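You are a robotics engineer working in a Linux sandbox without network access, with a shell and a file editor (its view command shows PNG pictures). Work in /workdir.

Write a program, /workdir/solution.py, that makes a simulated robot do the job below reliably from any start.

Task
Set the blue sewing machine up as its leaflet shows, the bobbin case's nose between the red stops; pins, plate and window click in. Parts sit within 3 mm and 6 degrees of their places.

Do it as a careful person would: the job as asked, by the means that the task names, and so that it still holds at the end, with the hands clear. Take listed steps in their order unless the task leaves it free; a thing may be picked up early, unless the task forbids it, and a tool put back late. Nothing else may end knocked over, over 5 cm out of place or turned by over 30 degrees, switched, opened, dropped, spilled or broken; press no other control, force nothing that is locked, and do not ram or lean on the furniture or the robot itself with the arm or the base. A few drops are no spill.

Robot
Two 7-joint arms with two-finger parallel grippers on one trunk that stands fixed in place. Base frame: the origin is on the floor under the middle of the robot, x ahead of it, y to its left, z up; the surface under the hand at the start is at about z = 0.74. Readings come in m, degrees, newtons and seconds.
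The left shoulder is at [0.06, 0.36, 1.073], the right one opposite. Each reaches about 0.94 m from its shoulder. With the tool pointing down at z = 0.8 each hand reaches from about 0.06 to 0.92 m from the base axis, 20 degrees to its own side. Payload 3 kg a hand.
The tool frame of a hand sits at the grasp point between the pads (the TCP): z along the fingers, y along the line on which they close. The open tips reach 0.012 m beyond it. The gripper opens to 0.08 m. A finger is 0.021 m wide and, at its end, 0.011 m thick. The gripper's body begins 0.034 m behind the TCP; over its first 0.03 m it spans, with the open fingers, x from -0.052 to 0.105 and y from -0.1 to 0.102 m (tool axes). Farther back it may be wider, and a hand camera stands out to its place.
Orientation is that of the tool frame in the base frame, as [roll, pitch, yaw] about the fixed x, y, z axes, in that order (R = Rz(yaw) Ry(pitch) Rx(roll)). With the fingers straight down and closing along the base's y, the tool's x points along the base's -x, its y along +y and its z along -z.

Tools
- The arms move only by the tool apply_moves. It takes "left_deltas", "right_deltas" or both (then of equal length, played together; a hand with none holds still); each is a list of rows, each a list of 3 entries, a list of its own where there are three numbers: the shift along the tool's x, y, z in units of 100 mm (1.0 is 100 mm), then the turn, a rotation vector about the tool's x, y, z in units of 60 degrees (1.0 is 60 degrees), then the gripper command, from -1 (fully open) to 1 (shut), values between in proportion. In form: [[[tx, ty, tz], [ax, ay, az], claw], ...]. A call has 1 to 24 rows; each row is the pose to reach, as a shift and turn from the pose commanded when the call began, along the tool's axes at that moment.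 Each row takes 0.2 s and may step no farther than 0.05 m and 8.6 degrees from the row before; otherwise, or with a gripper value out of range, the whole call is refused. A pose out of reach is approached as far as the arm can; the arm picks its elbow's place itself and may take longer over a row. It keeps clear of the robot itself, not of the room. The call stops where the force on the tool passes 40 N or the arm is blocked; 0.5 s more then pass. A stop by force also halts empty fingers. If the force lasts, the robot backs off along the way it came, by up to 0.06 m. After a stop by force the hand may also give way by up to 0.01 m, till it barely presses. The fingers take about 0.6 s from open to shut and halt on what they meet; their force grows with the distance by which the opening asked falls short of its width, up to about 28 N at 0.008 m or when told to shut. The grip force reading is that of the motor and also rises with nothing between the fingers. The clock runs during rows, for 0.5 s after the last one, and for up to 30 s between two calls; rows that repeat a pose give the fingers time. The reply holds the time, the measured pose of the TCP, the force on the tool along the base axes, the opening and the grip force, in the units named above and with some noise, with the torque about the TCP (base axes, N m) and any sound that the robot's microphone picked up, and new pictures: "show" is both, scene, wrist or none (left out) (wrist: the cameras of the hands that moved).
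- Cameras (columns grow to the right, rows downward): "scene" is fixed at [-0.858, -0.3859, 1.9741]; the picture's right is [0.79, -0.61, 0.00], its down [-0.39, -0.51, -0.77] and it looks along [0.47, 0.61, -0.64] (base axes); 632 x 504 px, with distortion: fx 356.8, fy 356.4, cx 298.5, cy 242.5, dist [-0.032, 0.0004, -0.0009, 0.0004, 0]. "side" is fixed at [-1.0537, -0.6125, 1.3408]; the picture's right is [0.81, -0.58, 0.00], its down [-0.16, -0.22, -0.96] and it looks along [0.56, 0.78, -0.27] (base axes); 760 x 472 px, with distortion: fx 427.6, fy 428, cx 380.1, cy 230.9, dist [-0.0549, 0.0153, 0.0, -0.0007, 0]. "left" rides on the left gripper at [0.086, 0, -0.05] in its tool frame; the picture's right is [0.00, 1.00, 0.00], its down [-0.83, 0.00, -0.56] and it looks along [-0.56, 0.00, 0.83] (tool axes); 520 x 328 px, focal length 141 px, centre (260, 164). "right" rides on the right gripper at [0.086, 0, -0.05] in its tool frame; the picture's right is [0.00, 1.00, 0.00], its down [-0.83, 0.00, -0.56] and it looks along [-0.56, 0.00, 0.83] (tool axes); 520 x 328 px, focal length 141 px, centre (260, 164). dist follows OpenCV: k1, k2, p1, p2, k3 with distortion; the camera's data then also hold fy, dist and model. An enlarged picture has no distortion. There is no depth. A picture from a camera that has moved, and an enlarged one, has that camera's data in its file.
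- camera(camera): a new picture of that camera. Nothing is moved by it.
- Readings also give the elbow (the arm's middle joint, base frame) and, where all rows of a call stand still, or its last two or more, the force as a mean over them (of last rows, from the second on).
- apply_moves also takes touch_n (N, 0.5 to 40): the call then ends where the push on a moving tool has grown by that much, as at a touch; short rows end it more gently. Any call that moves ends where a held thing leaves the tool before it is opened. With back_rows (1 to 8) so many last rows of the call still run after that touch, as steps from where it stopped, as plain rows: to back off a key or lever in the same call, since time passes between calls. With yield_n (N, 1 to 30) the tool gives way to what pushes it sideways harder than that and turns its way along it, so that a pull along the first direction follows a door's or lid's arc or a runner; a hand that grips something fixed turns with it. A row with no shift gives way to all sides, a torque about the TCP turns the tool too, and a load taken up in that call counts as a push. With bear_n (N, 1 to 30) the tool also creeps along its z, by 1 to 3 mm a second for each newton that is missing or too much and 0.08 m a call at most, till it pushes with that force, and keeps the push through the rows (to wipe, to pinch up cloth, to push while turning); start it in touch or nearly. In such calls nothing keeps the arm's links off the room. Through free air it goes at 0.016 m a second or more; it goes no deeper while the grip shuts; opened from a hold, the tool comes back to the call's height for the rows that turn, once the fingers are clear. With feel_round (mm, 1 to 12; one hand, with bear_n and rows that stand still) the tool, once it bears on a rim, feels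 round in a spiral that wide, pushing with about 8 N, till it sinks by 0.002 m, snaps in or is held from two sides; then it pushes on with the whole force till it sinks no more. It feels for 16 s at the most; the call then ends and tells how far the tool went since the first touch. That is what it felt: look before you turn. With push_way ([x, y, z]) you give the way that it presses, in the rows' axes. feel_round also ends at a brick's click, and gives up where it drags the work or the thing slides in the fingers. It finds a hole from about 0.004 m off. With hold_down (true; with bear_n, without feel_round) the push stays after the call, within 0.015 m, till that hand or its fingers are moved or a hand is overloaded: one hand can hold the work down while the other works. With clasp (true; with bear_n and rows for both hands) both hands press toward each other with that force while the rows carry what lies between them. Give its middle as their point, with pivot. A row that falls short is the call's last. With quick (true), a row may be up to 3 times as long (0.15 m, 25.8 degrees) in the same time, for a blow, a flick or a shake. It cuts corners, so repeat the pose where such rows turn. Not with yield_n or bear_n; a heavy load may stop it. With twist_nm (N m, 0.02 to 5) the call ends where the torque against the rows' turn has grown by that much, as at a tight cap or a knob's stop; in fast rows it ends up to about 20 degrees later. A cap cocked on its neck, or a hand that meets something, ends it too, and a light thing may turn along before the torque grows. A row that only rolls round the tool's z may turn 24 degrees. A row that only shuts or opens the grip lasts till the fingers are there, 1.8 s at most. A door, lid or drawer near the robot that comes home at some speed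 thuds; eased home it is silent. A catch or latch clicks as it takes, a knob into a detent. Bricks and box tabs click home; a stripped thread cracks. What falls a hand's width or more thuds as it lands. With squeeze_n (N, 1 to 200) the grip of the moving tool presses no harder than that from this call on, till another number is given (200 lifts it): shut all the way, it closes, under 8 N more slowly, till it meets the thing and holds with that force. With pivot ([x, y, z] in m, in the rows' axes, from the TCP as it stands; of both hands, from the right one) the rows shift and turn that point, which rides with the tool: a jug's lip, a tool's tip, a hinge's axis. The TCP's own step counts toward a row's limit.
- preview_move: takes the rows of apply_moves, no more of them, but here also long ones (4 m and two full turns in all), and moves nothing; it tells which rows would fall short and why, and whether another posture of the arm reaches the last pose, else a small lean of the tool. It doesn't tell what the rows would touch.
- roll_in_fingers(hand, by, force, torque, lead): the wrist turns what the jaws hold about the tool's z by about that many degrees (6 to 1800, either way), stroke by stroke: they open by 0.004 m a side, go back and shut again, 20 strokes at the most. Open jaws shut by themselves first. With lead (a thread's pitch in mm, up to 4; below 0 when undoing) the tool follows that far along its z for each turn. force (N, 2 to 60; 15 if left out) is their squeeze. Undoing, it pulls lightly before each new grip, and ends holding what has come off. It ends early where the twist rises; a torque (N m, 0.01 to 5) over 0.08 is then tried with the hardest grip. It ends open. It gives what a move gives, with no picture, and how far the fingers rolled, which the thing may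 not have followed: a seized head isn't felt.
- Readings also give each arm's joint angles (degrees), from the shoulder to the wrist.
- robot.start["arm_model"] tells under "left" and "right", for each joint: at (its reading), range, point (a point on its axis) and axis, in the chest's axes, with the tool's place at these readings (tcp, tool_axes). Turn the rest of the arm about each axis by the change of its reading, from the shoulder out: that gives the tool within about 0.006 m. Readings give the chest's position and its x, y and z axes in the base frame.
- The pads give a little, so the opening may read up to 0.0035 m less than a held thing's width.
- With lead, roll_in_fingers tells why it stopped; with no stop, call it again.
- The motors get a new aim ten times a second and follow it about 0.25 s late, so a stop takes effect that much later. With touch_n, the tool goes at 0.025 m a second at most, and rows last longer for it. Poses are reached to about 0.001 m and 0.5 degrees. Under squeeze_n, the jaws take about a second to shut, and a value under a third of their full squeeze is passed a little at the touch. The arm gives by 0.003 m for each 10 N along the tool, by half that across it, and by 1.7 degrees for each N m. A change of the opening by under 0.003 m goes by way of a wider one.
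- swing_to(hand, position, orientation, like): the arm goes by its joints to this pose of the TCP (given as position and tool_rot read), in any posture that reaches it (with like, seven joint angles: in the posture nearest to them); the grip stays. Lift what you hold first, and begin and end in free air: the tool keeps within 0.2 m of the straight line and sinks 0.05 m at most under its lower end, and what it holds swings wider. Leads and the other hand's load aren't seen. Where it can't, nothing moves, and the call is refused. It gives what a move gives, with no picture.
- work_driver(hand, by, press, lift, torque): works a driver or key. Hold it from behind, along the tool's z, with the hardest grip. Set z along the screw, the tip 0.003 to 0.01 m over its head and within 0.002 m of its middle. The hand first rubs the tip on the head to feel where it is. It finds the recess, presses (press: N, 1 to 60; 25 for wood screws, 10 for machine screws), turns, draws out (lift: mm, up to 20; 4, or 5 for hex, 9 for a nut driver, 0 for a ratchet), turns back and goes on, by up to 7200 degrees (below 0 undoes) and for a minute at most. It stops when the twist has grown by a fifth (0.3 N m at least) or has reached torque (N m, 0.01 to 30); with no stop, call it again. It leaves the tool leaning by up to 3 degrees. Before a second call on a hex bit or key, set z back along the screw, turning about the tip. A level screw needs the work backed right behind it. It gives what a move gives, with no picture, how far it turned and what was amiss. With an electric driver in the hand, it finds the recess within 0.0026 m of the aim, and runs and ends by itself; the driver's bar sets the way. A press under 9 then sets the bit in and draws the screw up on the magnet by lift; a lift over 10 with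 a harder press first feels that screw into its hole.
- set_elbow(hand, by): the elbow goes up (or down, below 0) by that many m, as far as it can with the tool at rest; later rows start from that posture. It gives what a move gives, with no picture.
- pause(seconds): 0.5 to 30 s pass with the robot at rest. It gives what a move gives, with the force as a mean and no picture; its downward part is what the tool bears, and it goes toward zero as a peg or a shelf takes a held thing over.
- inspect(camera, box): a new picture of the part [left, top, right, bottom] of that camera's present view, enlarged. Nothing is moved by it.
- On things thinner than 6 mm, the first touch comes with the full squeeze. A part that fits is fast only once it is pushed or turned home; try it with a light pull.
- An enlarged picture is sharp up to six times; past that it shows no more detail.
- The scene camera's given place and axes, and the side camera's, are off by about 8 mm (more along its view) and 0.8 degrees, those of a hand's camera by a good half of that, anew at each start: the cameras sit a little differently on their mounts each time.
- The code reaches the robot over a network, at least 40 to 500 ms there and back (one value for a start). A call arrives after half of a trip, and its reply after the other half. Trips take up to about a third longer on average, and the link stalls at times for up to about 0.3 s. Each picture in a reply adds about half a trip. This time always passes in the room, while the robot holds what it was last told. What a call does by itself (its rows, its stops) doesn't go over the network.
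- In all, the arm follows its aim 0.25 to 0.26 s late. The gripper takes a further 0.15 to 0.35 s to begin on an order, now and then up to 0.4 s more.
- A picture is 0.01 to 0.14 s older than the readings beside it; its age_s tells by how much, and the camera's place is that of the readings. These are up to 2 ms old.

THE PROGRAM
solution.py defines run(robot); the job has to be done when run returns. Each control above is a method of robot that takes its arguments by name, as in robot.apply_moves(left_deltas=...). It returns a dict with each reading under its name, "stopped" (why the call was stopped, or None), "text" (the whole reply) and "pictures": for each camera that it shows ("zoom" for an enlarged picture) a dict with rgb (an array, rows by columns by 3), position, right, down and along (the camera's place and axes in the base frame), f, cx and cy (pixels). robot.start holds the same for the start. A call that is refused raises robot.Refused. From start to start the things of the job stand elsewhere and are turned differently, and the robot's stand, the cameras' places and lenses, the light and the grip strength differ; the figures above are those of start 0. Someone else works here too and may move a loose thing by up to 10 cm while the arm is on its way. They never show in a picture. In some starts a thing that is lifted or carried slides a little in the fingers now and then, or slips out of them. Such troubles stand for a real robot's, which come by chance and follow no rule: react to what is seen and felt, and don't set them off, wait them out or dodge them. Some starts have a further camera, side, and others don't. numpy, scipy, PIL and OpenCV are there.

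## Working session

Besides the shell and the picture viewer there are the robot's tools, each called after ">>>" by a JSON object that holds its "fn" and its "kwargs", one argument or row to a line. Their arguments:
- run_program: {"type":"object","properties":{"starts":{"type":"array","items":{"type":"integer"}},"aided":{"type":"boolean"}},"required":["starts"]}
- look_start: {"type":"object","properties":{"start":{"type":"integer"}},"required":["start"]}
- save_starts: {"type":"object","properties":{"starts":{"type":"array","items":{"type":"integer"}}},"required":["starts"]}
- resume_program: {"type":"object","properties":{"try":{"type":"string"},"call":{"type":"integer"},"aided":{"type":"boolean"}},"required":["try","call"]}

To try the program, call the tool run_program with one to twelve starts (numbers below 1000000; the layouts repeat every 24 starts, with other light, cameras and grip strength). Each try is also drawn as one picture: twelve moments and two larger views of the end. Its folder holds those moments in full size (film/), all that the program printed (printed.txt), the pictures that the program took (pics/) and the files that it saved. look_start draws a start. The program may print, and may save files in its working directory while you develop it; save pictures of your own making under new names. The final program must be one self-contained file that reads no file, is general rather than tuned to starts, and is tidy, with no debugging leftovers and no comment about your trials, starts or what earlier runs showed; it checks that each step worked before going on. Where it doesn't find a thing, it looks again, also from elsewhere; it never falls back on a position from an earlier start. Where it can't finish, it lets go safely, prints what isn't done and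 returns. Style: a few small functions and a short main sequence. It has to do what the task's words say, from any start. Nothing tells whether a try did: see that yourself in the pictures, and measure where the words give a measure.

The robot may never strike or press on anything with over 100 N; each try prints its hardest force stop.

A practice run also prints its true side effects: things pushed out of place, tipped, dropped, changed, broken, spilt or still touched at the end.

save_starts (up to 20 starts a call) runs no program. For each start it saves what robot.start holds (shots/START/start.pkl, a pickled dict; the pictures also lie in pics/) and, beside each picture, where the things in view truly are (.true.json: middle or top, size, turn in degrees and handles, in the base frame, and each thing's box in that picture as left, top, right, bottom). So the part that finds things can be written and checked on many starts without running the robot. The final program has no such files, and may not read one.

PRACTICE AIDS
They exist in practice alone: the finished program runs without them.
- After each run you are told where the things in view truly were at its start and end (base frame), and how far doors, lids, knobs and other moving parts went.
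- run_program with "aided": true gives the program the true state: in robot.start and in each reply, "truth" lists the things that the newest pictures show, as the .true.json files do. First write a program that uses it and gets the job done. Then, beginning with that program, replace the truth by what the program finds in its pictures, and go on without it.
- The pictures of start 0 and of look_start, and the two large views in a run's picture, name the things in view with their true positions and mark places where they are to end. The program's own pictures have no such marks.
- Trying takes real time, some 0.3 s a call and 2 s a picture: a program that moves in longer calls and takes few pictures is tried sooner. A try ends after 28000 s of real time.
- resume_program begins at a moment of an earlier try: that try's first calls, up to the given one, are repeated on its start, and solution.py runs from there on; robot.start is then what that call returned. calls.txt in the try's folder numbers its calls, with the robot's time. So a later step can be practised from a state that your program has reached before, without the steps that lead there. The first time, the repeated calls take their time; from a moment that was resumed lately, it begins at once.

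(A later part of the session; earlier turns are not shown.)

```bash
cd /workdir; cat src/f_handle.py src/g_steps.py src/h_main.py
```

```text
# ---------------------------------------------------------------- choosing a grip

def room(arm, hand, hold, thing, rise):
    """How well the arm can come down to that pose, with open fingers round the thing; under 0 if it can't."""
    reach = min(arm.spare_reach(hand), arm.spare_reach(raised(hand, rise)) + 2)
    opening = hold.width + 2 * hold.gap
    meets_table = at(hand, fingers(opening))[:, 2].min() <= TABLE
    gap = -50 if meets_table else np.interp(reach, (-900, 1, 8, 48), (-900, 0, 5, 12))
    for up in (0, rise / 2, rise) if reach > -15 else ():
        gap = min(gap, arm.clearance(raised(hand, up), opening, [thing]))
        if gap < 0:
            break
    return gap if reach > -15 else gap - 50


def ways(arm, thing, pose, hold, rise=0):
    """The room for each usable way to hold the thing at that pose."""
    rooms = {way: room(arm, pose @ inv(hold.grip(*way)), hold, thing, rise or hold.rise)
             for way in product(hold.yaws, hold.tilts, hold.offsets)}
    return {way: value * (1 - hold.tilts.index(way[1]) / 20) for way, value in rooms.items() if value > 0}


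def optimum(value, bounds):
    return differential_evolution(lambda x: -value(x), bounds, strategy="rand1bin", maxiter=50, popsize=20,
                                  atol=0.2, polish=False, seed=0).x


def slanted_hold(arm, thing, hold):
    """The slanted variant of the hold that has the most room at a thing which is hard to get at."""
    shape = thing.shape
    most_roll = 35 if shape in (SPOOL, CONE, ATTACHMENT) else 0

    def variant(x):
        yaw = hold.yaws[int(x[0] * len(hold.yaws) / 360)] if shape.period else round(x[0])
        return hold.slanted(shape.height, tuple(range(yaw, yaw + 360, shape.period or 15)), x[1], x[2] * most_roll)

    def value(x):
        trial = variant(x)
        grip = trial.grip(trial.yaws[0], *trial.tilts, *trial.offsets)
        return room(arm, thing.pose @ inv(grip), trial, thing, trial.rise) - abs(trial.roll) / 20 - abs(x[1]) / 60

    return variant(optimum(value, [(0, 359.9), (-85, 85) if shape is PIN else (-60, 60), (-1, 1)]))


def handiest(arm, thing, hold):
    """The most room that either hand has at the thing, that hand, and the hold or a slanted variant of it."""
    def best(options):
        return max(((max(ways(hand, thing, thing.pose, option).values(), default=0), hand, option)
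                    for hand, option in options), key=lambda item: item[0])

    plain = best([(arm, hold), (arm.other, hold)])
    if plain[0] > 3 or is_lying(thing.pose):
        return plain
    return best([plain[1:]] + [(hand, slanted_hold(hand, thing, hold)) for hand in (arm, arm.other)])


def pairs(here, there, shape):
    """Ways to take a thing here and to leave it there with one grip, the roomiest first."""
    found = [(a, b) for a, b in product(here, there) if a[1:] == b[1:] and (a[0] - b[0]) % (shape.period or 1) == 0]
    return sorted(found, key=lambda pair: 1 / here[pair[0]] + 1 / there[pair[1]])


def gap_around(things, thing, pose):
    """How far the thing would be from all others at that pose."""
    points = at(pose, thing.shape.points)
    return min(other.distance(points).min() for other in things if other is not thing and other.pose is not None)


def free_places(things, thing, postures):
    """Poses in which the thing can rest on the table for a while, the handiest first."""
    spots = sorted(product(range(-150, 100, 40), range(-30, 500, 40)), key=lambda p: norm(np.subtract(p, (-70, 215))))
    places = (things[0].pose @ frame((*spot, 0)) @ posture for spot, posture in product(spots, postures))
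    return (place for place in places if gap_around(things, thing, place) > 20)


# ---------------------------------------------------------------- picking up

def look_at(arm, thing, span=10):
    """Notes the pose of a thing that the camera faces."""
    view = arm.look(thing.middle, max(thing.shape.radius, thing.shape.height / 2) + span + 15 * is_lying(thing.pose))
    score, pose = measure(view, thing, arm.things, thing.pose, span, 0 if thing.shape is PIN else 14)
    if score < (0.45 if is_lying(thing.pose) else 0.55):
        raise Trouble(f"the {thing.name} is not where it should be")
    thing.pose = pose


def face(arm, thing, hand, then=()):
    """Brings the camera, turned as on that hand, to where it sees the thing from above. Tells whether it got there."""
    camera = hand @ CAMERA
    away = max(150, 2.8 * thing.shape.radius) + thing.shape.height / 2
    best = moved(hand, thing.middle - away * unit(camera[:3, 2] - (0, 0, 0.9)) - camera[:3, 3])
    poses = (best, moved(best, 30 * unit(arm.shoulder - best[:3, 3]))) if camera[2, 2] < -0.25 else ()
    poses = chain(poses, viewpoints(arm, thing.middle, away + 30))
    return any(arm.travel(pose, then) for pose in islice(poses, 5) if arm.clearance(pose) > 3)


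def close_on(arm, thing, hold, grip):
    if arm.set_opening(0):
        arm.set_opening(0)
    print("  width", arm.width) #D
    if not -4 - abs(hold.roll) / 2 < arm.width + 1 - hold.width < 4:
        arm.set_opening(hold.width + 2 * hold.gap)
        raise Trouble(f"the fingers missed the {thing.name}")
    arm.held, arm.grip = thing, inv(arm.pose) @ thing.pose
    arm.grip[1, 3] = grip[1, 3]


def grasp(arm, thing, hold, grip):
    """Measures the thing's place, comes down on it, closes the fingers and lifts it."""
    thing.misses += 1
    look_at(arm, thing)
    hand = thing.pose @ inv(grip)
    if arm.clearance(hand, arm.opening, [thing]) < -1.5:
        raise Trouble(f"the {thing.name} lies otherwise than it seemed")
    arm.reach(raised(hand, min(hold.rise, at(thing.pose, thing.shape.points)[:, 2].max() - hand[2, 3] + 35)))
    if arm.touch(hand, 4, 3) and (arm.pose - hand)[2, 3] > 2:
        thing.misses += 1
        raise Trouble(f"the fingers met something above the {thing.name}")
    arm.settle(hand, 0.7, 1)
    close_on(arm, thing, hold, grip)
    thing.misses = 0
    arm.go(raised(arm.pose, 0.8 * hold.rise))


def best_room(rooms, there, shape):
    return max((rooms[way] for way, _ in pairs(rooms, there, shape)), default=0)


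def pick(arm, thing, hold, there):
    """Takes the thing in a way that suits one of the ways there. Tells whether the arm could get at it."""
    here, best = ways(arm, thing, thing.pose, hold), {}
    for way, later in pairs(here, there, thing.shape):
        best.setdefault(way, later)
    options = list(best.items())[:4 + thing.misses]
    for way, later in options[thing.misses:] + options[:thing.misses]:
        hand = thing.pose @ inv(hold.grip(*way))
        arm.other.park()
        arm.opening = hold.width + 2 * hold.gap
        if face(arm, thing, hand, [hand]):
            print(" ", arm.side, "way", way, round(here[way], 1), later, round(there[later], 1)) #D
            thing.pose = thing.pose @ frame(yaw=way[0] - later[0])
            grasp(arm, thing, hold, hold.grip(*later))
            return True
    return False


CORNER = (95, 197)      # beside the machine, where the left hand gets at things
CONE_BY_TIP = Hold(25.5, 85.5, (-15, 0))
REACHING = Hold(27, 30, (0, 27, 40, 50))
POKE = Hold(0, 0, (10, -10, 27, -27, 35, 43, -43, 50, -55), gap=0, edge=10.5, rise=10)
RIGHTING = (-60, -68, -76, 60)      # tilts with which a fallen thing can be stood up


def pushing_pose(arm, thing, ahead, shift, yaws):
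    """The roomiest pose from which the rim of the held cone pushes the thing ahead: its room, itself and its yaw."""
    contact = frame(thing.pose[:3, 3] + (shift - thing.shape.radius) * ahead, azimuth(ahead))

    def hand(x):
        yaw, pitch, roll, height = x
        cone = contact @ frame((0, 0, height), 0, pitch, roll) @ frame((-19, 0, 0), yaw - azimuth(ahead))
        return cone @ inv(arm.grip)

    def value(x):
        reach = 3 * arm.spare_reach(hand(x))
        return reach - 50 if reach < -30 else min(reach, arm.clearance(hand(x), ignore=[thing]), 12 * (27 / x[3]) ** 4)

    best = optimum(value, [yaws, (-35, -6), (-25, 25), (27, 50)])
    print("  shove", value(best), best) #D
    return value(best), hand(best), best[0]


def shove(arm, thing, stroke, yaws):
    """Pushes the thing along the table, as far as there is room, and looks where it has got to.

    Gives the pose at which the hand began and the yaws to go on with, or None if there was no room at all."""
    ahead = unit(stroke)
    gap, start, yaw = pushing_pose(arm, thing, ahead, -5, yaws)
    for length in norm(stroke) / np.array((1, 2, 4)) if gap > 0.5 else ():
        gap, end, end_yaw = pushing_pose(arm, thing, ahead, length, (yaw - 15, yaw + 15))
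        if gap > 0.5:
            arm.reach(start)
            arm.touch(end, 8, 4)
            pushed = moved(thing.pose, length * ahead + (arm.pose - end)[:3, 3] * (1, 1, 0))
            arm.touch(arm.between([arm.pose, start], 7)[0], 15, 4)
            views = (hand.look(thing.shape.middle(pushed), 40) for hand in (arm, arm.other))
            fits = (measure(view, thing, arm.things, pushed, 12, 0) for view in views)
            thing.pose = first_clear(chain(fits, [(1, pushed)]), 0.55)
            return start, (end_yaw - 20, end_yaw + 20)


def next_stroke(arm, thing):
    """A short and clear way along the machine's back and then toward its corner, or None."""
    machine = arm.things[0].pose
    x, y, _ = at(inv(machine), thing.middle)
    way = at(machine, (CORNER[0] if y > 168 else x, CORNER[1], 0)) - thing.pose[:3, 3]
    others = [other for other in arm.things if other is not arm.held]
    for angle in (0, 15, -15, 30, -30, 45, -45) if norm(way) > 10 else ():
        stroke = turn((0, 0, angle)) @ way * min(1, 30 / norm(way)) * (1, 1, 0)
        if all(gap_around(others, thing, moved(thing.pose, share * stroke)) > 4 for share in (0.5, 1)):
            return stroke


def push_out(arm, thing, cone):
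    """If the thing stands behind the machine, where no hand fits, pushes it out with the cone to lengthen the hand."""
    x, y, _ = at(inv(arm.things[0].pose), thing.middle)
    if x < 105 or y > 215 or max(ways(arm.other, thing, thing.pose, REACHING).values(), default=0) > 5:
        return
    fetch(arm, cone, CONE_BY_TIP, dict.fromkeys(product((0,), CONE_BY_TIP.tilts, CONE_BY_TIP.offsets), 12))
    check_grip(arm)
    trail, yaws = [], (0, 360)
    while len(trail) < 8 and (stroke := next_stroke(arm, thing)) is not None:
        if not (done := shove(arm, thing, stroke, yaws)):
            break
        start, yaws = done
        trail.append(start)
    while trail and arm.clearance(arm.pose, ignore=[thing]) < 3.5:
        arm.touch(trail.pop(), 15, 4)
    set_aside(arm)


def across(shape, tilts):
    """A hold round the middle of a thing that has fallen over."""
    width = 6 if shape is PIN else 2 * shape.middle(shape.postures[1])[2]
    offsets = tuple((3, 0, along) for along in ((0, -18, 18, 34) if shape is PIN else (0,)))
    return Hold(width, shape.height / 2 - 9, tilts, offsets=offsets, gap=min(width / 2, 5), edge=0)


def loosened(thing, hold):
    """Holds that will do to move the thing, the best first, each with the postures in which it can be set down."""
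    shape, yaws = thing.shape, range(0, 360, 45)
    if is_lying(thing.pose):
        fallen = [frame(yaw=yaw) @ shape.postures[1] for yaw in yaws]
        if shape is not PIN:
            yield across(shape, RIGHTING), [frame((0, 0, max(0, 20 - shape.height / 2)), yaw) for yaw in yaws]
        yield across(shape, (90, -90)), fallen
        yield across(shape, (70, -70, 110, -110, 45, -45, 135, -135)), fallen
        if shape.height < 70:
            yield Hold(shape.height, shape.height / 2, (0,), offsets=((0, 4, 0),), gap=4, roll=90), fallen
    else:
        if 4 < shape.height < 20 and thing.pose[2, 3] > TABLE + 30:
            higher = max(shape.height - hold.height - 3.7, 1.5)
            hold = replace(hold, offsets=tuple((x, y, higher) for x, y, _ in hold.offsets))
        yield hold if shape is FELT else replace(hold, tilts=(0, 15, -15, 27, -27, 40, -40, 50, -50)), [np.eye(4)]


def relay(arm, thing, hold, suits, least=0):
    """Lets the hand that has most room, if that is more than least, move the thing to a place that suits."""
    for loose, postures in loosened(thing, hold):
        most, helper, loose = handiest(arm, thing, loose)
        places = filter(suits, free_places(arm.things, thing, postures))
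        for place in islice(places, 4 * len(postures) if most > least else 0):
            if pick(helper, thing, loose, ways(helper, thing, place, loose)):
                return put_down(helper, place)


def slides(arm, thing, hold):
    """Ways along which the thing can slide without running into anything, the best first."""
    def gap(stroke):
        return gap_around(arm.things, thing, moved(thing.pose, stroke))

    def merit(stroke):
        pose = moved(thing.pose, stroke)
        pose = raised(pose, max(levels_at(thing.shape.sole(pose), thing, arm.things)) - thing.shape.sole(pose)[2])
        rooms = [value for (loose, _), hand in product(loosened(thing, hold), (arm, arm.other))
                 for value in ways(hand, thing, pose, loose).values()]
        inland = at(inv(arm.things[0].pose), thing.shape.middle(pose))[0] - TABLE_EDGE
        return min(max(rooms, default=0), 8) + min(gap(stroke), 25, inland - 50) / 4 - norm(stroke) / 40

    least = min(gap(0), 3) - 2
    strokes = [turn((0, 0, angle)) @ (length, 0, 0) for length in (25, 50, 80) for angle in range(0, 360, 30)]
    clear = [stroke for stroke in strokes if all(gap(stroke * k / 6) > least for k in range(1, 7))]
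    return sorted(clear, key=merit, reverse=True)


def drag_out(arm, thing, hold):
    """Puts the shut fingers on a low thing that they can't get round, and drags it into the open."""
    top = np.r_[thing.middle[:2], at(thing.pose, thing.shape.points)[:, 2].max()]
    is_low = top[2] - thing.shape.sole(thing.pose)[2] < 45 and top[2] < TABLE + 120
    rim = 0 if is_lying(thing.pose) else 0.7 * min(thing.shape.solids[0][3:5])
    for stroke in slides(arm, thing, hold)[:12] if is_low else ():
        for shift, helper in product((-3, rim), (arm, arm.other)):
            start = frame(top + shift * unit(stroke))
            here, there = (ways(helper, thing, pose, POKE) for pose in (start, moved(start, stroke)))
            if way := max(here.keys() & there.keys(), key=lambda way: min(here[way], there[way]), default=None):
                hand, helper.opening = start @ inv(POKE.grip(*way)), 0
                helper.other.park()
                if helper.travel(raised(hand, 10), [hand, moved(hand, stroke)]):
                    print("  drag", helper.side, stroke, way, here[way], there[way]) #D
                    helper.touch(raised(hand, -15), 2, 3)
                    thing.pose, thing.misses = moved(thing.pose, helper.drag(stroke)), 0
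                    return find_again(arm, thing)


def make_room(arm, thing, hold):
    """Looks whether something has come near the thing. If not, and it is still missed, parts it from the others."""
< truncated lines 297-392 >
... #D
    thing.pose, arm.grip = best, inv(arm.pose) @ best


def squarings(grip):
    """The poses that a thing held at a slant takes as it comes square to the pads."""
    slant = np.degrees(np.arcsin(np.clip(grip[1, 2], -1, 1)))
    axis = unit(np.cross((0, 1, 0), grip[:3, 2]))
    angles = np.linspace(0, slant, int(abs(slant) / 8) + 2)[1:] if 3 < abs(slant) < 45 else ()
    return [moved(np.eye(4), 0, angle * axis) @ grip for angle in angles]


def best_fit(view, shape, pose, hand, others):
    """The pose into which a thing has slid between the fingers of that hand; the noted one unless the view is clear."""
    pivot = hand @ frame((0, 0, 9))
    unslid = refine([view], shape, pose, (0, 1, 0, 0, 0, 0), others, axes=pivot)
    starts, likely = [unslid], [unslid] + [pivot @ grip for grip in squarings(inv(pivot) @ pose)]
    sideways = 3 * (len(likely) > 1)
    for posture, pitch in product(likely, (0, -10, 10)):
        turned = pivot @ frame(pitch=pitch) @ inv(pivot) @ posture
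        starts += search(view, shape, turned, (6, sideways, 6), step=0.75, count=1, others=others, axes=hand)

    def merit(fit):
        doubts = [0.02 * norm(at(fit, shape.points) - at(posture, shape.points), axis=1).mean()
                  + 0.005 * norm(turn_vector(inv(posture) @ fit)) for posture in likely]
        return agreement(view, shape, fit, others) - min(doubts)

    fits = (refine([view], shape, start, (2, 0.3, 2, sideways, 4, 0), others, axes=pivot) for start in starts)
    best = max(fits, key=merit)
    return best if merit(best) > merit(unslid) + 0.04 else pose


def above(arm, seat):
    return (arm.held.pose - seat)[2, 3]


def lower(arm, seat, entry, leave, shy):
    """Brings the held thing to entry above its seat and shy short of it, then down to leave above it.

    If it catches on a rim, feels round for the way in."""
    arm.reach(raised(seat @ inv(arm.grip), entry + 18), [seat @ inv(arm.grip)])
    check_grip(arm)
    if arm.held.shape is PLATE and arm.width < 24:
        raise Trouble("the finger has slid off the lip of the plate's hole")
    hand = seat @ inv(arm.grip)
    start = raised(seat @ frame((-shy, 0, 0)) @ inv(arm.grip), entry)
    if not arm.touch(start, 3, 4):
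        arm.settle(start)
    for width in (3, 5, 8, None):
        if not arm.touch(raised(arm.pose, max(leave - 1 - above(arm, seat), -8)), 3) and above(arm, seat) > leave + 1:
            arm.touch(raised(arm.pose, leave - 1 - above(arm, seat)), 4, 3)
        print("  lowered", (arm.pose - hand)[:3, 3]) #D
        if above(arm, seat) < leave + 2:
            break
        if not width:
            raise Trouble(f"the {arm.held.name} does not go in")
        arm.feel_round(width, 8)
    centred = raised(hand, above(arm, seat) + 0.5)
    if norm((arm.pose - centred)[:2, 3]) > 1 and not arm.touch(centred, 3):
        arm.settle(centred, 0.5, 1)
        print("  lowered", (arm.pose - hand)[:3, 3]) #D


def let_go(arm, pose, gap, rise):
    """Opens the fingers by gap a side and draws them up."""
    arm.set_opening(arm.width + 1 + 2 * gap)
    arm.held.pose, arm.held = pose, None
    arm.go(raised(arm.pose, max(rise, 25)), step=15)


def put_down(arm, place):
    """Sets the held thing down. If it has turned in the fingers, the hand makes up for that where there is room."""
    shape, planned = arm.held.shape, place @ inv(arm.grip)
    arm.reach(raised(planned, 25))
    check_grip(arm)
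    hand = place @ inv(arm.grip)
    if arm.clearance(hand) < 4:
        hand = moved(planned, shape.middle(place) - shape.middle(planned @ arm.grip))
    depth = np.clip(arm.clearance(hand) - 1, -8, 3)
    arm.touch(raised(hand, 7 - depth), 3, 4)
    arm.touch(raised(hand, -depth), 2)
    print("  put down", (arm.pose - hand)[:3, 3]) #D
    let_go(arm, raised(place, TABLE - shape.sole(place)[2]), 5, shape.height + 25)


@dataclass
class Press:
    """How the finger tips press on the middle of a part."""
    height: float                 # at which they come to rest above the part's seat
    opening: float = 0
    tilt: float = 27
    yaw: float = 0
    sway: tuple = (2.5, 2.5, 0)   # along x, along y and about z, to rub the part in
    drag: tuple = (0, 0)          # how far it is rubbed along x, and along y away from the finger that meets it first


def rub(arm, shift, sway):
    """Presses down and sways while it goes by the shift, so that a part under the tips finds its seat."""
    poses = []
    for angle in np.linspace(0, 4 * np.pi, 23):
        size = min(1, angle / 2, (4 * np.pi - angle) / 2)
        x, y, twist = size * np.multiply(sway, (np.cos(angle), np.sin(angle), np.sin(angle / 2)))
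        poses.append(moved(arm.pose, np.multiply(shift, min(1, angle / 4)) + (x, y, 0), (0, 0, twist)))
    arm.play(poses, bear_n=5, push_way=(-arm.pose[2, :3]).tolist())
    arm.go(raised(arm.pose, 5))


def press(arm, part, seat, how, clicks):
    """Presses on a part until it is down or, if clicks are due, there have been that many; rubs it if it is proud."""
    arm.other.park()
    arm.opening = how.opening
    tips = frame((-10.5 * min(how.tilt / 15, 1), 0, -12))
    hand, home = (tool(at(pose, (0, 0, how.height)), how.yaw, how.tilt) @ tips for pose in (part.pose, seat))
    arm.reach(moved(hand, (-3, 0, 20)))
    for rubs_left in (3, 2, 1, 0):
        arm.touch(raised(hand, 7), 3, 4)
        torque = arm.torque
        arm.touch(raised(hand, -6), 12 if clicks else 3)
        height, downhill = (arm.pose - home)[2, 3], np.sign(torque - arm.torque)[0]
        print("  pressed", (arm.pose - home)[:3, 3], arm.clicks, arm.torque - torque) #D
        is_home = arm.clicks >= clicks if clicks else -1.5 < height < 0.8
        if is_home or height < -4 or not rubs_left:
            break
        rub(arm, np.multiply((*how.drag, 0), (1, downhill, 0)) + (home - hand)[:3, 3] * (1, 1, 0), how.sway)
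        hand = home
    arm.go(raised(arm.pose, 8), moved(arm.pose, (-3, 0, 20)))
    if not is_home:
        part.pose = raised(seat, max(height, 0))
        raise Trouble(f"the {part.name} is not home")


# ---------------------------------------------------------------- the steps

@dataclass
class Step:
    """How one part is fitted."""
    name: str
    side: str
    seat: tuple           # in the machine's axes
    hold: Hold
    entry: float          # how high above the seat the part must come in
    leave: float          # and where the fingers let it go,
    gap: float            # opening this far a side
    ways: tuple = ()      # the ways to hold it there; if none are given, any that have room
    lean: float = 0       # of the part as it goes in
    shy: float = 0        # how far toward the robot it keeps on the way in
    press: Press = None
    clicks: bool = False
    inside: str = ""      # the part on which it is centred


INTO_WELL, CAMERA_UP = ((0, 27, (0, 0, 0)),), (-35, -27, -45)
ON_FELT = MACHINE_TOP + 4
CLEAR_OF_NOSE = (*range(-45, 46, 15), *range(135, 226, 15))     # the yaws with which the bobbin case can be held
PIN_BY_TOP = Hold(6, 79, (40, 30), gap=8)
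PIN_BY_FOOT = Hold(6, 26, (60,), offsets=((5, 0, 0),))
LYING_PIN = Hold(6, 72, (-90, -82, -75), offsets=((2.7, 0, 0),), edge=-10.5)
PIN_PRESS = Press(94, tilt=10, sway=(1, 1, 0))
PLATE_ENDS = (0, 28, 0), (0, -28, 0)      # one finger in the plate's hole, the other on its short edge
FELT_BY_RIM = Hold(46, 0.3, (0, -5, -10), gap=4)
STEPS = [
    Step("hook", "left", (*WELL, WELL_FLOOR), Hold(42, 4.5, (27,), gap=4), 18, 9.5, 1.5, INTO_WELL,
         shy=2.5, press=Press(10, 14, drag=(-4, 0))),
    Step("bobbin case", "left", (*WELL, WELL_FLOOR + 4), Hold(30, 4.3, (27,), CLEAR_OF_NOSE, gap=4, edge=5),
         11, 3.2, 2.5, INTO_WELL, press=Press(10.6, 8, sway=(2, 2, 12))),
    Step("wound bobbin", "left", (*WELL, WELL_FLOOR + 6.8), Hold(20.4, 3.8, (27,), edge=5), 11, 4.3, 3, INTO_WELL,
         press=Press(11.2), inside="bobbin case"),
    Step("plate", "left", (*WELL, LEDGE), Hold(25, 0.5, (27,), (0, 180), PLATE_ENDS, 4, rise=25), 9, 5.3, 2,
         tuple((0, 27, end) for end in PLATE_ENDS), press=Press(5, 36, sway=(2.5, 0, 0), drag=(0, 3.5)), clicks=True),
    Step("window", "left", (*WELL, LEDGE + 2.5), Hold(22, 3, (27,), (0, 180), edge=5), 6, 1.5, 4, INTO_WELL,
         press=Press(10, tilt=33), clicks=True),
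    # The attachment leans forward, or the hand would meet the machine's arm.
    Step("attachment", "left", (*PEGS, BASE_TOP + 1.7), Hold(42.3, 42.6, (0, 10), (90, 270), ((30, 0, 0), (40, 0, 0))),
         14, 6, 12, ((270, 10, (40, 0, 0)), (270, 0, (30, 0, 0))), lean=10, press=Press(51.9)),
    Step("right pin", "right", (*RIGHT_HOLE, MACHINE_TOP - 18), PIN_BY_FOOT, 21, 3, 6, press=PIN_PRESS, clicks=True),
    Step("left pin", "right", (*LEFT_HOLE, MACHINE_TOP - 18), PIN_BY_FOOT, 21, 3, 6, press=PIN_PRESS, clicks=True),
    Step("left felt", "right", (*LEFT_HOLE, MACHINE_TOP), FELT_BY_RIM, 79, 35, 4),
    Step("right felt", "right", (*RIGHT_HOLE, MACHINE_TOP), FELT_BY_RIM, 79, 35, 4),
    Step("spool", "right", (*RIGHT_HOLE, ON_FELT), Hold(27, 30, CAMERA_UP), 75, 1, 4),
    Step("cone", "right", (*LEFT_HOLE, ON_FELT), Hold(28, 75, CAMERA_UP), 75, 1, 4),
    Step("bare bobbin", "right", (*WINDER, MACHINE_TOP + 2.8), Hold(20.4, 2.4, CAMERA_UP), 19, 1, 4,
         press=Press(12, 10, yaw=60, sway=(1, 1, 0))),
    Step("spool holder", "right", (*RIGHT_HOLE, ON_FELT + 56.5), Hold(16, 3.9, CAMERA_UP), 18.5, 1, 4)]


def ways_in(arm, part, step, seat, hold):
    """The ways in which the arm can hold the part as it goes to its seat."""
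    return dict.fromkeys(step.ways, 12) or ways(arm, part, raised(seat, step.leave + 8), hold,
                                                step.entry + 10 - step.leave)


def take_pin(arm, pin, step, seat):
    """The handier hand takes the pin by its top. If that is the other hand, this one takes it over near its foot."""
    _, helper, by_top = handiest(arm.other, pin, PIN_BY_TOP)
    there = ways_in(arm, pin, step, seat, by_top) if helper is arm else ways(helper, pin, pin.pose, by_top)
    if not pick(helper, pin, by_top, there):
        raise Trouble(f"neither hand can get at the {pin.name}")
    if helper is not arm:
        there = ways_in(arm, pin, step, seat, step.hold)
        hand_over(helper, step.hold, step.hold.grip(*max(there, key=there.get)))


def bring(arm, part, step, seat):
    """Fetches the part and lets it go at its seat."""
    if part.shape is PIN and not is_lying(part.pose):
        take_pin(arm, part, step, seat)
    else:
        hold = LYING_PIN if part.shape is PIN else step.hold
        fetch(arm, part, hold, ways_in(arm, part, step, seat, hold))
    lower(arm, seat @ frame((-step.lean / 10, 0, 0), pitch=-step.lean), step.entry, step.leave, step.shy)
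    let_go(arm, seat, step.gap, max(step.entry, part.shape.height) - step.hold.height - step.leave + 12)


def is_at(part, seat, within):
    """Whether the part is that near to its seat, and turned like it."""
    period = part.shape.period
    error = (heading(inv(seat) @ part.pose) + period / 2) % period - period / 2 if period else 0
    x, y, z = (part.pose - seat)[:3, 3]
    return max(np.hypot(x, y), abs(z) / 3, abs(error) / 4) < within and part.pose[2, 2] > 0.99


def finish(arm, part, step, seat, clicks):
    """Makes sure that the part is home, by pressing on it, by a look or both."""
    if step.press:
        press(arm, part, seat, step.press, clicks)
        part.pose = seat
    if part.shape is CASE:
        face(arm, part, arm.pose)
    if part.shape is CASE or not step.press:
        look_at(arm, part, 5)
        if not is_at(part, seat, 2):
            raise Trouble(f"the {part.name} does not sit right")


# ---------------------------------------------------------------- the main sequence

def set_aside(arm):
    """Sets the held thing down on a free place of the table; a pin is laid down."""
    posture = frame(yaw=heading(arm.held.pose))
    if arm.held.shape is PIN:
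        posture = raised(PIN.postures[1], 14) @ frame(yaw=-bearing(arm.grip))
    for place, yaw in product(islice(free_places(arm.things, arm.held, [posture]), 8), (0, 45, -45, 90, -90, 180)):
        place = arm.held.shape.turned(place, yaw)
        hand = place @ inv(arm.grip)
        if arm.clearance(hand) > 2 and arm.travel(raised(hand, 25), [hand]):
            return put_down(arm, place)
    raise Trouble(f"there is no place to set the {arm.held.name} down")


def withdraw(arm):
    """Empties the hand and parks it."""
    if arm.held and arm.width < 2:
        arm.held = None
    arm.back_off()
    if arm.held:
        set_aside(arm)
    arm.park()


def regroup(arm, things):
    """Frees both hands and finds the things anew."""
    withdraw(arm)
    withdraw(arm.other)
    for thing in things:
        find_again(arm, thing)


def recover(arm, trouble, *things):
    print(f"Trying again: {trouble}.")
    try:
        regroup(arm, things)
    except Trouble:
        regroup(arm, things)


def prepare(action, arm, *things):
    """Does something to the things that makes a later step possible; tries again if it goes wrong."""
    for _ in range(3):
        try:
            return action(arm, *things)
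        except Trouble as trouble:
            recover(arm, trouble, *things[::-1])


def carry_out(arm, part, step, seat):
    """Does one step. If something goes wrong, finds the part anew and tries again."""
    clicks, refit, part.seat = arm.clicks + 1 if step.clicks else 0, False, seat
    for _ in range(10):
        try:
            if refit or not is_at(part, seat, 4 if step.press else 2):
                refit = False
                bring(arm, part, step, seat)
            refit = True
            return finish(arm, part, step, seat, clicks)
        except Trouble as trouble:
            recover(arm, trouble, part)
    raise Trouble(f"the {part.name} could not be fitted")


def seat_of(step, parts):
    seat = parts["machine"].pose @ frame(step.seat)
    return moved(seat, (parts[step.inside].pose - seat)[:3, 3] * (1, 1, 0)) if step.inside else seat


def run(robot):
    things, steps = [], list(STEPS)
    arms = {side: Arm(robot, side, things) for side in ("left", "right")}
    arms["left"].other, arms["right"].other = arms["right"], arms["left"]
    try:
        parts = find_parts(arms["left"], arms["right"])
        prepare(clear_well, arms["left"], parts["cone"])
        for step in STEPS:
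            if step.name == "right pin":
                prepare(push_out, arms["right"], parts["spool"], parts["cone"])
            carry_out(arms[step.side], parts[step.name], step, seat_of(step, parts))
            steps.remove(step)
    except Trouble as trouble:
        print(f"Stopped: {trouble}. Not fitted: {', '.join(step.name for step in steps)}.")
    for arm in arms.values():
        try:
            withdraw(arm)
            arm.set_opening(80)
        except Trouble as trouble:
            print(f"The {arm.side} hand stays where it is: {trouble}.")
```

```bash
cd /workdir; cat src/d_arm.py
```

```text
# ---------------------------------------------------------------- an arm

BODY_POINTS = skin(BODY)
REACH = 719     # from the shoulder to the wrist
RESTING_JOINTS = np.array([0, 0, 0, 115, 0, 65, 0])


class Arm:
    def __init__(self, robot, side, things):
        self.robot, self.side, self.things = robot, side, things
        self.sign = 1 if side == "left" else -1
        self.shoulder = 1000 * np.add(robot.start["arm_model"][side]["point"][0], robot.start["chest position"])
        self.focal, self.mount = robot.start["pictures"][side]["f"], np.zeros(6)
        self.held, self.grip = None, None           # the thing in the fingers and its pose in the tool's axes
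        self.other, self.clicks = None, 0
        self.note(robot.start)
        self.opening = 80

    def call(self, control, **arguments):
        try:
            return getattr(self.robot, control)(**arguments)
        except self.robot.Refused as refusal:
            raise Trouble(f"{control} was refused: {refusal}") from refusal

    def note(self, reply):
        roll, pitch, yaw = reply[self.side + "_tool_rot"]
        self.pose = frame(1000 * np.array(reply[self.side + "_position"]), yaw, pitch, roll)
        self.width, self.joints = 1000 * reply[self.side + "_gripper_width"], reply[self.side + "_joint angles"]
        self.torque = np.array(reply[self.side + "_wrist_torque"])
        if self.held:
            self.held.pose = self.pose @ self.grip

    def rows(self, poses):
        rows, spin, claw = [], np.zeros(3), float(np.clip(1 - self.opening / 40, -1, 1))
        for step in inv(self.pose) @ np.array(poses):
            short = turn_vector(step)
            spin = min(short, short - 360 * unit(short), key=lambda way: norm(way - spin))
            rows.append([(step[:3, 3] / 100).tolist(), (spin / 60).tolist(), claw])
        return {self.side + "_deltas": rows}

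    def play(self, poses, **options):
        """Runs through the poses. Gives why it stopped, or None."""
        for some in (poses[first:first + 24] for first in range(0, len(poses), 24)):
            reply = self.call("apply_moves", **self.rows(some), show="none", **options)
            self.note(reply)
            self.clicks += reply["text"].count("snap") - reply["text"].count("pop")
            if self.held and "left the tool" in reply["text"]:
                name, self.held = self.held.name, None
                raise Trouble(f"the {name} slipped out of the fingers")
            if reply["stopped"] or "out of reach" in reply["text"] and norm((self.pose - some[-1])[:3, 3]) > 3:
                return reply["stopped"] or "out of reach"

    def split(self, pose):
        """An orientation as the lean of the fingers and a yaw within the range of the last joint."""
        axis = np.cross((0, 0, -1), pose[:3, 2])
        lean = unit(axis) * np.degrees(np.arccos(np.clip(-pose[2, 2], -1, 1)))
        least = azimuth(pose[:3, 3] - self.shoulder) - 180 - 45 * self.sign
        return np.r_[lean, (heading(moved(pose, 0, -lean) @ tool(0)) - least) % 360 + least]

    def between(self, waypoints, step=35, angle=7.5):
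        """Poses along straight lines through the waypoints, without the first."""
        poses = []
        for start, end in zip(waypoints, waypoints[1:]):
            a, b = np.r_[start[:3, 3], self.split(start)], np.r_[end[:3, 3], self.split(end)]
            count = int(np.ceil(max(norm((b - a)[:3]) / step, 1.1 * norm((b - a)[3:]) / angle) - 1e-6))
            poses += [moved(tool(x[:3], x[6]), 0, x[3:6]) for x in np.linspace(a, b, count + 1)[1:]]
        return poses or waypoints[-1:]

    def go(self, *waypoints, step=35, **options):
        poses = self.between([self.pose, *waypoints], step)
        stopped = self.play(poses + poses[-1:], **options)
        if stopped:
            raise Trouble(f"the {self.side} hand was stopped: {stopped}")

    def settle(self, goal, within=0.35, tries=4):
        """Comes to the goal closely: a dying wiggle frees the joints from their friction."""
        for _ in range(tries):
            if norm((self.pose - goal)[:3, 3]) < within:
                return
            sizes = np.linspace(1, 0, 9) * (-1) ** np.arange(9)
            self.play([moved(goal, s * np.array([1.3, 1.3, 0.6]), s * np.full(3, 0.4)) for s in sizes], touch_n=10)

    def touch(self, goal, force, step=1.0):
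        """Moves slowly toward the goal. Tells whether it met that force on the way."""
        return self.play(self.between([self.pose, goal], step), touch_n=force) is not None

    def feel_round(self, width, force):
        """Bears down and feels round in a spiral until the held thing sinks."""
        self.play([self.pose] * 3, bear_n=force, feel_round=width, push_way=(-self.pose[2, :3]).tolist())

    def drag(self, shift):
        """Goes by the shift while bearing down lightly, and lifts off. Gives how far it got."""
        start = self.pose
        poses = self.between([start, moved(start, shift)], max(4, norm(shift) / 20))
        self.play(poses, bear_n=3, touch_n=12, push_way=(-start[2, :3]).tolist())
        self.go(raised(self.pose, 25))
        return (self.pose - start)[:3, 3] * (1, 1, 0)

    def back_off(self):
        """Feels its way out of a tight place: upward, or else by the roomiest way that has not proved blocked."""
        shifts = [(0, 0, 20)] + [(x, y, z) for x, y, z in product((-9, 0, 9), (-9, 0, 9), (0, 6)) if x or y]
        for _ in range(8):
            if (gap := self.clearance(self.pose)) >= 6:
                return
            gaps = {shift: self.clearance(moved(self.pose, shift)) for shift in shifts}
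            shift = (0, 0, 20) if gaps.get((0, 0, 20), -99) > gap - 1 else max(gaps, key=gaps.get)
            if self.touch(moved(self.pose, shift), 8, 4):
                shifts.remove(shift)

    def set_opening(self, opening):
        self.opening = opening
        return self.play([self.pose] * 2)

    def wrist(self, pose):
        hub = at(pose, (0, 0, -207))
        back = self.shoulder - hub
        return hub, hub + 88 * unit(back - pose[:3, 2] * (back @ pose[:3, 2]))

    def spare_reach(self, pose):
        """How far the arm is from being stretched, or from the end of its wrist's joints."""
        wrist = self.wrist(pose)[1] - self.shoulder
        length, level = norm(wrist), norm(wrist[:2])
        if length > REACH:
            return REACH - length
        slope = np.degrees(np.arctan2(-wrist[2], level) + np.arccos((length ** 2 + 47600) / (786 * length))) + 12
        forward = np.degrees(np.arctan2(pose[:2, 2] @ wrist[:2] / level, -pose[2, 2]))
        spin = self.sign * (self.split(pose)[3] - azimuth(wrist))
        return min(REACH - length, 3 * (122.5 - slope - forward), 2 * (112 - spin), 2 * (spin + 202))

    def clearance(self, pose, opening=None, ignore=(), load=None):
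        """The least distance of hand, forearm and load (a thing and its grip) from everything else."""
        held, grip = load or (self.held, self.grip)
        hub, wrist = self.wrist(pose)
        joints = [hub] + [wrist + d * unit(self.shoulder - wrist + (0, 0, 120)) for d in range(0, 161, 40)]
        points = np.vstack([joints, at(pose, BULGES[:, :3]), at(pose, BODY_POINTS)])
        radii = np.r_[56, np.full(len(joints) - 1, 68), BULGES[:, 3], np.zeros(len(BODY_POINTS))]
        least = (points[:, 2] - radii).min() - TABLE
        tips = fingers(self.width if opening is None else opening)
        points = np.vstack([points, at(pose, tips)] + ([at(pose @ grip, held.shape.points)] if held else []))
        radii = np.pad(radii, (0, len(points) - len(radii)))
        for thing in self.things:
            if thing.pose is not None and thing is not held and thing not in ignore:
                if thing.distance(pose[:3, 3]) < 330:
                    slender = at(inv(pose) @ thing.pose, thing.shape.slender_points)
                    least = min(least, (thing.distance(points) - radii).min(), distance(BODY, slender).min(initial=99))
        return least

    def way_out(self, pose):
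        """Short steps that lead from a tight place into the open."""
        def margin(step):
            return min(self.clearance(step), self.spare_reach(step)) + step[2, 3] / 50

        path = [pose]
        while len(path) < 16 and margin(path[-1]) < 50 + pose[2, 3] / 50:
            length = np.clip(2 * self.clearance(path[-1]), 15, 35)
            shifts = length * unit(np.array(list(product((-1, -0.3, 0, 0.3, 1), (-1, 0, 1), (0, 1)))))
            step = max((moved(path[-1], shift) for shift in shifts if shift.any()), key=margin)
            spins = [(0, 0, 0), *np.eye(3) * 3, *np.eye(3) * -3]
            path.append(max((moved(step, 0, spin) for spin in spins), key=margin))
        return path[1:]

    def routes(self, goal, is_tight):
        """Ways to the goal: straight, or across at some height, nearer to the robot at either end if need be."""
        def exits(pose, way_out, height):
            level = raised(pose, TABLE + height - pose[2, 3])
            yield from ([], [level])
            for back in np.outer((70, 110, 160), unit((self.shoulder - pose[:3, 3]) * (1, 1, 0))):
                yield from ([moved(pose, back), moved(level, back)], [moved(level, back)])
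            if way_out:
                yield from (way_out + rest for rest in exits(way_out[-1], [], height))

        ends = [(pose, self.way_out(pose) if is_tight else []) for pose in (self.pose, goal)]
        return sorted(([*start, *end[::-1], goal] for height in (70, 100, 130, 170, 220, 300, 380, 440)
                       for start, end in product(*(exits(*end, height) for end in ends))), key=self.cost)

    def cost(self, route):
        """A route's length. With a load, it counts the more the higher it runs and the nearer to the table's edge."""
        corners = np.array([pose[:3, 3] for pose in (self.pose, *route)])
        x, _, z = np.linspace(corners[:-1], corners[1:], 7).T
        danger = 0
        if self.held:
            danger = (z - TABLE) / 60 * (1 + (85 / np.maximum(x - self.things[0].pose[0, 3] - TABLE_EDGE, 10)) ** 2)
        return (norm(np.diff(corners, axis=0), axis=1)[:, None] * (1 + danger * np.ones(7))).mean(1).sum() + len(route)

    def clear_routes(self, goal):
        """The routes that keep their distance from everything, the generous ones first."""
        ends, gaps, verdicts = [(pose[:3, 3], self.clearance(pose)) for pose in (self.pose, goal)], {}, {}

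        def has_room(pose, most, widening):
            if (key := pose.round(3).tobytes()) not in gaps:
                gaps[key] = self.clearance(pose) if self.spare_reach(pose) > 0 else -99
            return gaps[key] > min([most] + [gap - 2 + widening * norm(pose[:3, 3] - end) for end, gap in ends])

        def is_clear(start, end, margins):
            if (key := (start.tobytes(), end.tobytes(), margins)) not in verdicts:
                poses = self.between([start, end], 20, 12)
                verdicts[key] = all(has_room(pose, *margins) for pose in poses[::-4] + poses)
            return verdicts[key]

        routes = cache(lambda is_tight: self.routes(goal, is_tight))
        tries = ((20, 0.1), False), ((8, 0), False), ((8, 0), True), ((2.5, 0), False), ((2.5, 0), True)
        for margins, is_tight in tries if ends[1][1] > 0 and self.spare_reach(goal) > 0 else ():
            for route in routes(is_tight):
                if all(is_clear(start, end, margins) for start, end in zip([self.pose] + route, route)):
                    yield route

    def follow(self, route):
        """Goes along the route, the slower the nearer it comes to anything, and by feel where it is very near."""
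        poses = [self.pose] + self.between([self.pose, *route])
        gaps = [self.clearance(pose) for pose in poses]
        legs = [(min(gaps[i:i + 2]), poses[i:i + 2]) for i in range(len(poses) - 1)]
        for is_tight, some in groupby(legs, key=lambda leg: leg[0] < 6):
            steps = [pose for gap, leg in some for pose in self.between(leg, max(12, 1.5 * gap))]
            self.go(*steps, **({"touch_n": 15} if is_tight else {}))

    def travel(self, goal, then=(), untwist=True):
        """Goes to the goal by a clear way, if there is one and the arm can go on to the later poses."""
        route = None
        for route in islice(self.clear_routes(goal), 0, 17, 8):
            rows = self.between([self.pose, *route, *then], 400, 45)
            if "short" not in self.call("preview_move", **self.rows(rows[:24]))["text"]:
                self.follow(route)
                return True
        if route and untwist and self.is_twisted():
            self.park()
            return self.travel(goal, then, False)
        return False

    def reach(self, goal, then=(), untwist=True):
        if not self.travel(goal, then, untwist):
            raise Trouble(f"the {self.side} hand has no clear way to {goal[:3, 3].round()}")

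    def is_twisted(self):
        return max(abs(self.joints[2]), abs(self.joints[4])) > 30

    def park(self):
        """Goes to the resting place, where the upper arm stands upright and can be turned back."""
        rest = tool((570, 430 * self.sign, TABLE + 400))
        if norm(self.pose - rest) > 10:
            self.travel(rest, untwist=False) or self.reach(moved(self.pose, (rest - self.pose)[:3, 3]), untwist=False)
        for share in (1, 0.5, 1, 0.25, 0.5, 1):
            if self.is_twisted() or norm(self.pose - rest) > 10:
                like = self.joints + share * (RESTING_JOINTS - self.joints)
                print("  swing", self.side, share, self.joints) #D
                with suppress(Trouble):
                    self.note(self.call("swing_to", hand=self.side, position=(rest[:3, 3] / 1000).tolist(),
                                        orientation=[180, 0, 180], like=like.tolist()))

    def look(self, point, radius):
        """An enlarged picture of what lies within radius of the point."""
        x, y, depth = at(inv(self.pose @ CAMERA), point) - self.mount[:3]
        scale = self.focal / max(depth, 20)
        middle, half = (260, 164) + scale * np.array([x, y]), max(scale * radius, 20)
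        half = np.minimum(np.array([520 / 328, 1]) * half, (260, 164))
        middle = np.clip(middle, half, (520, 328) - half)
        window = [int(round(v)) for v in (*middle - half, *middle + half)]
        return View(self.call("inspect", camera=self.side, box=window)["pictures"]["zoom"], self.pose, self.mount)


def viewpoint(point, away, yaw, tilt, lean):
    """The hand's pose from which its camera sees the point that far away and lean degrees off its axis."""
    pose = tool((0, 0, 0), yaw, tilt)
    return moved(pose, point - at(pose @ CAMERA @ frame(roll=-lean), (0, 0, away)))
```

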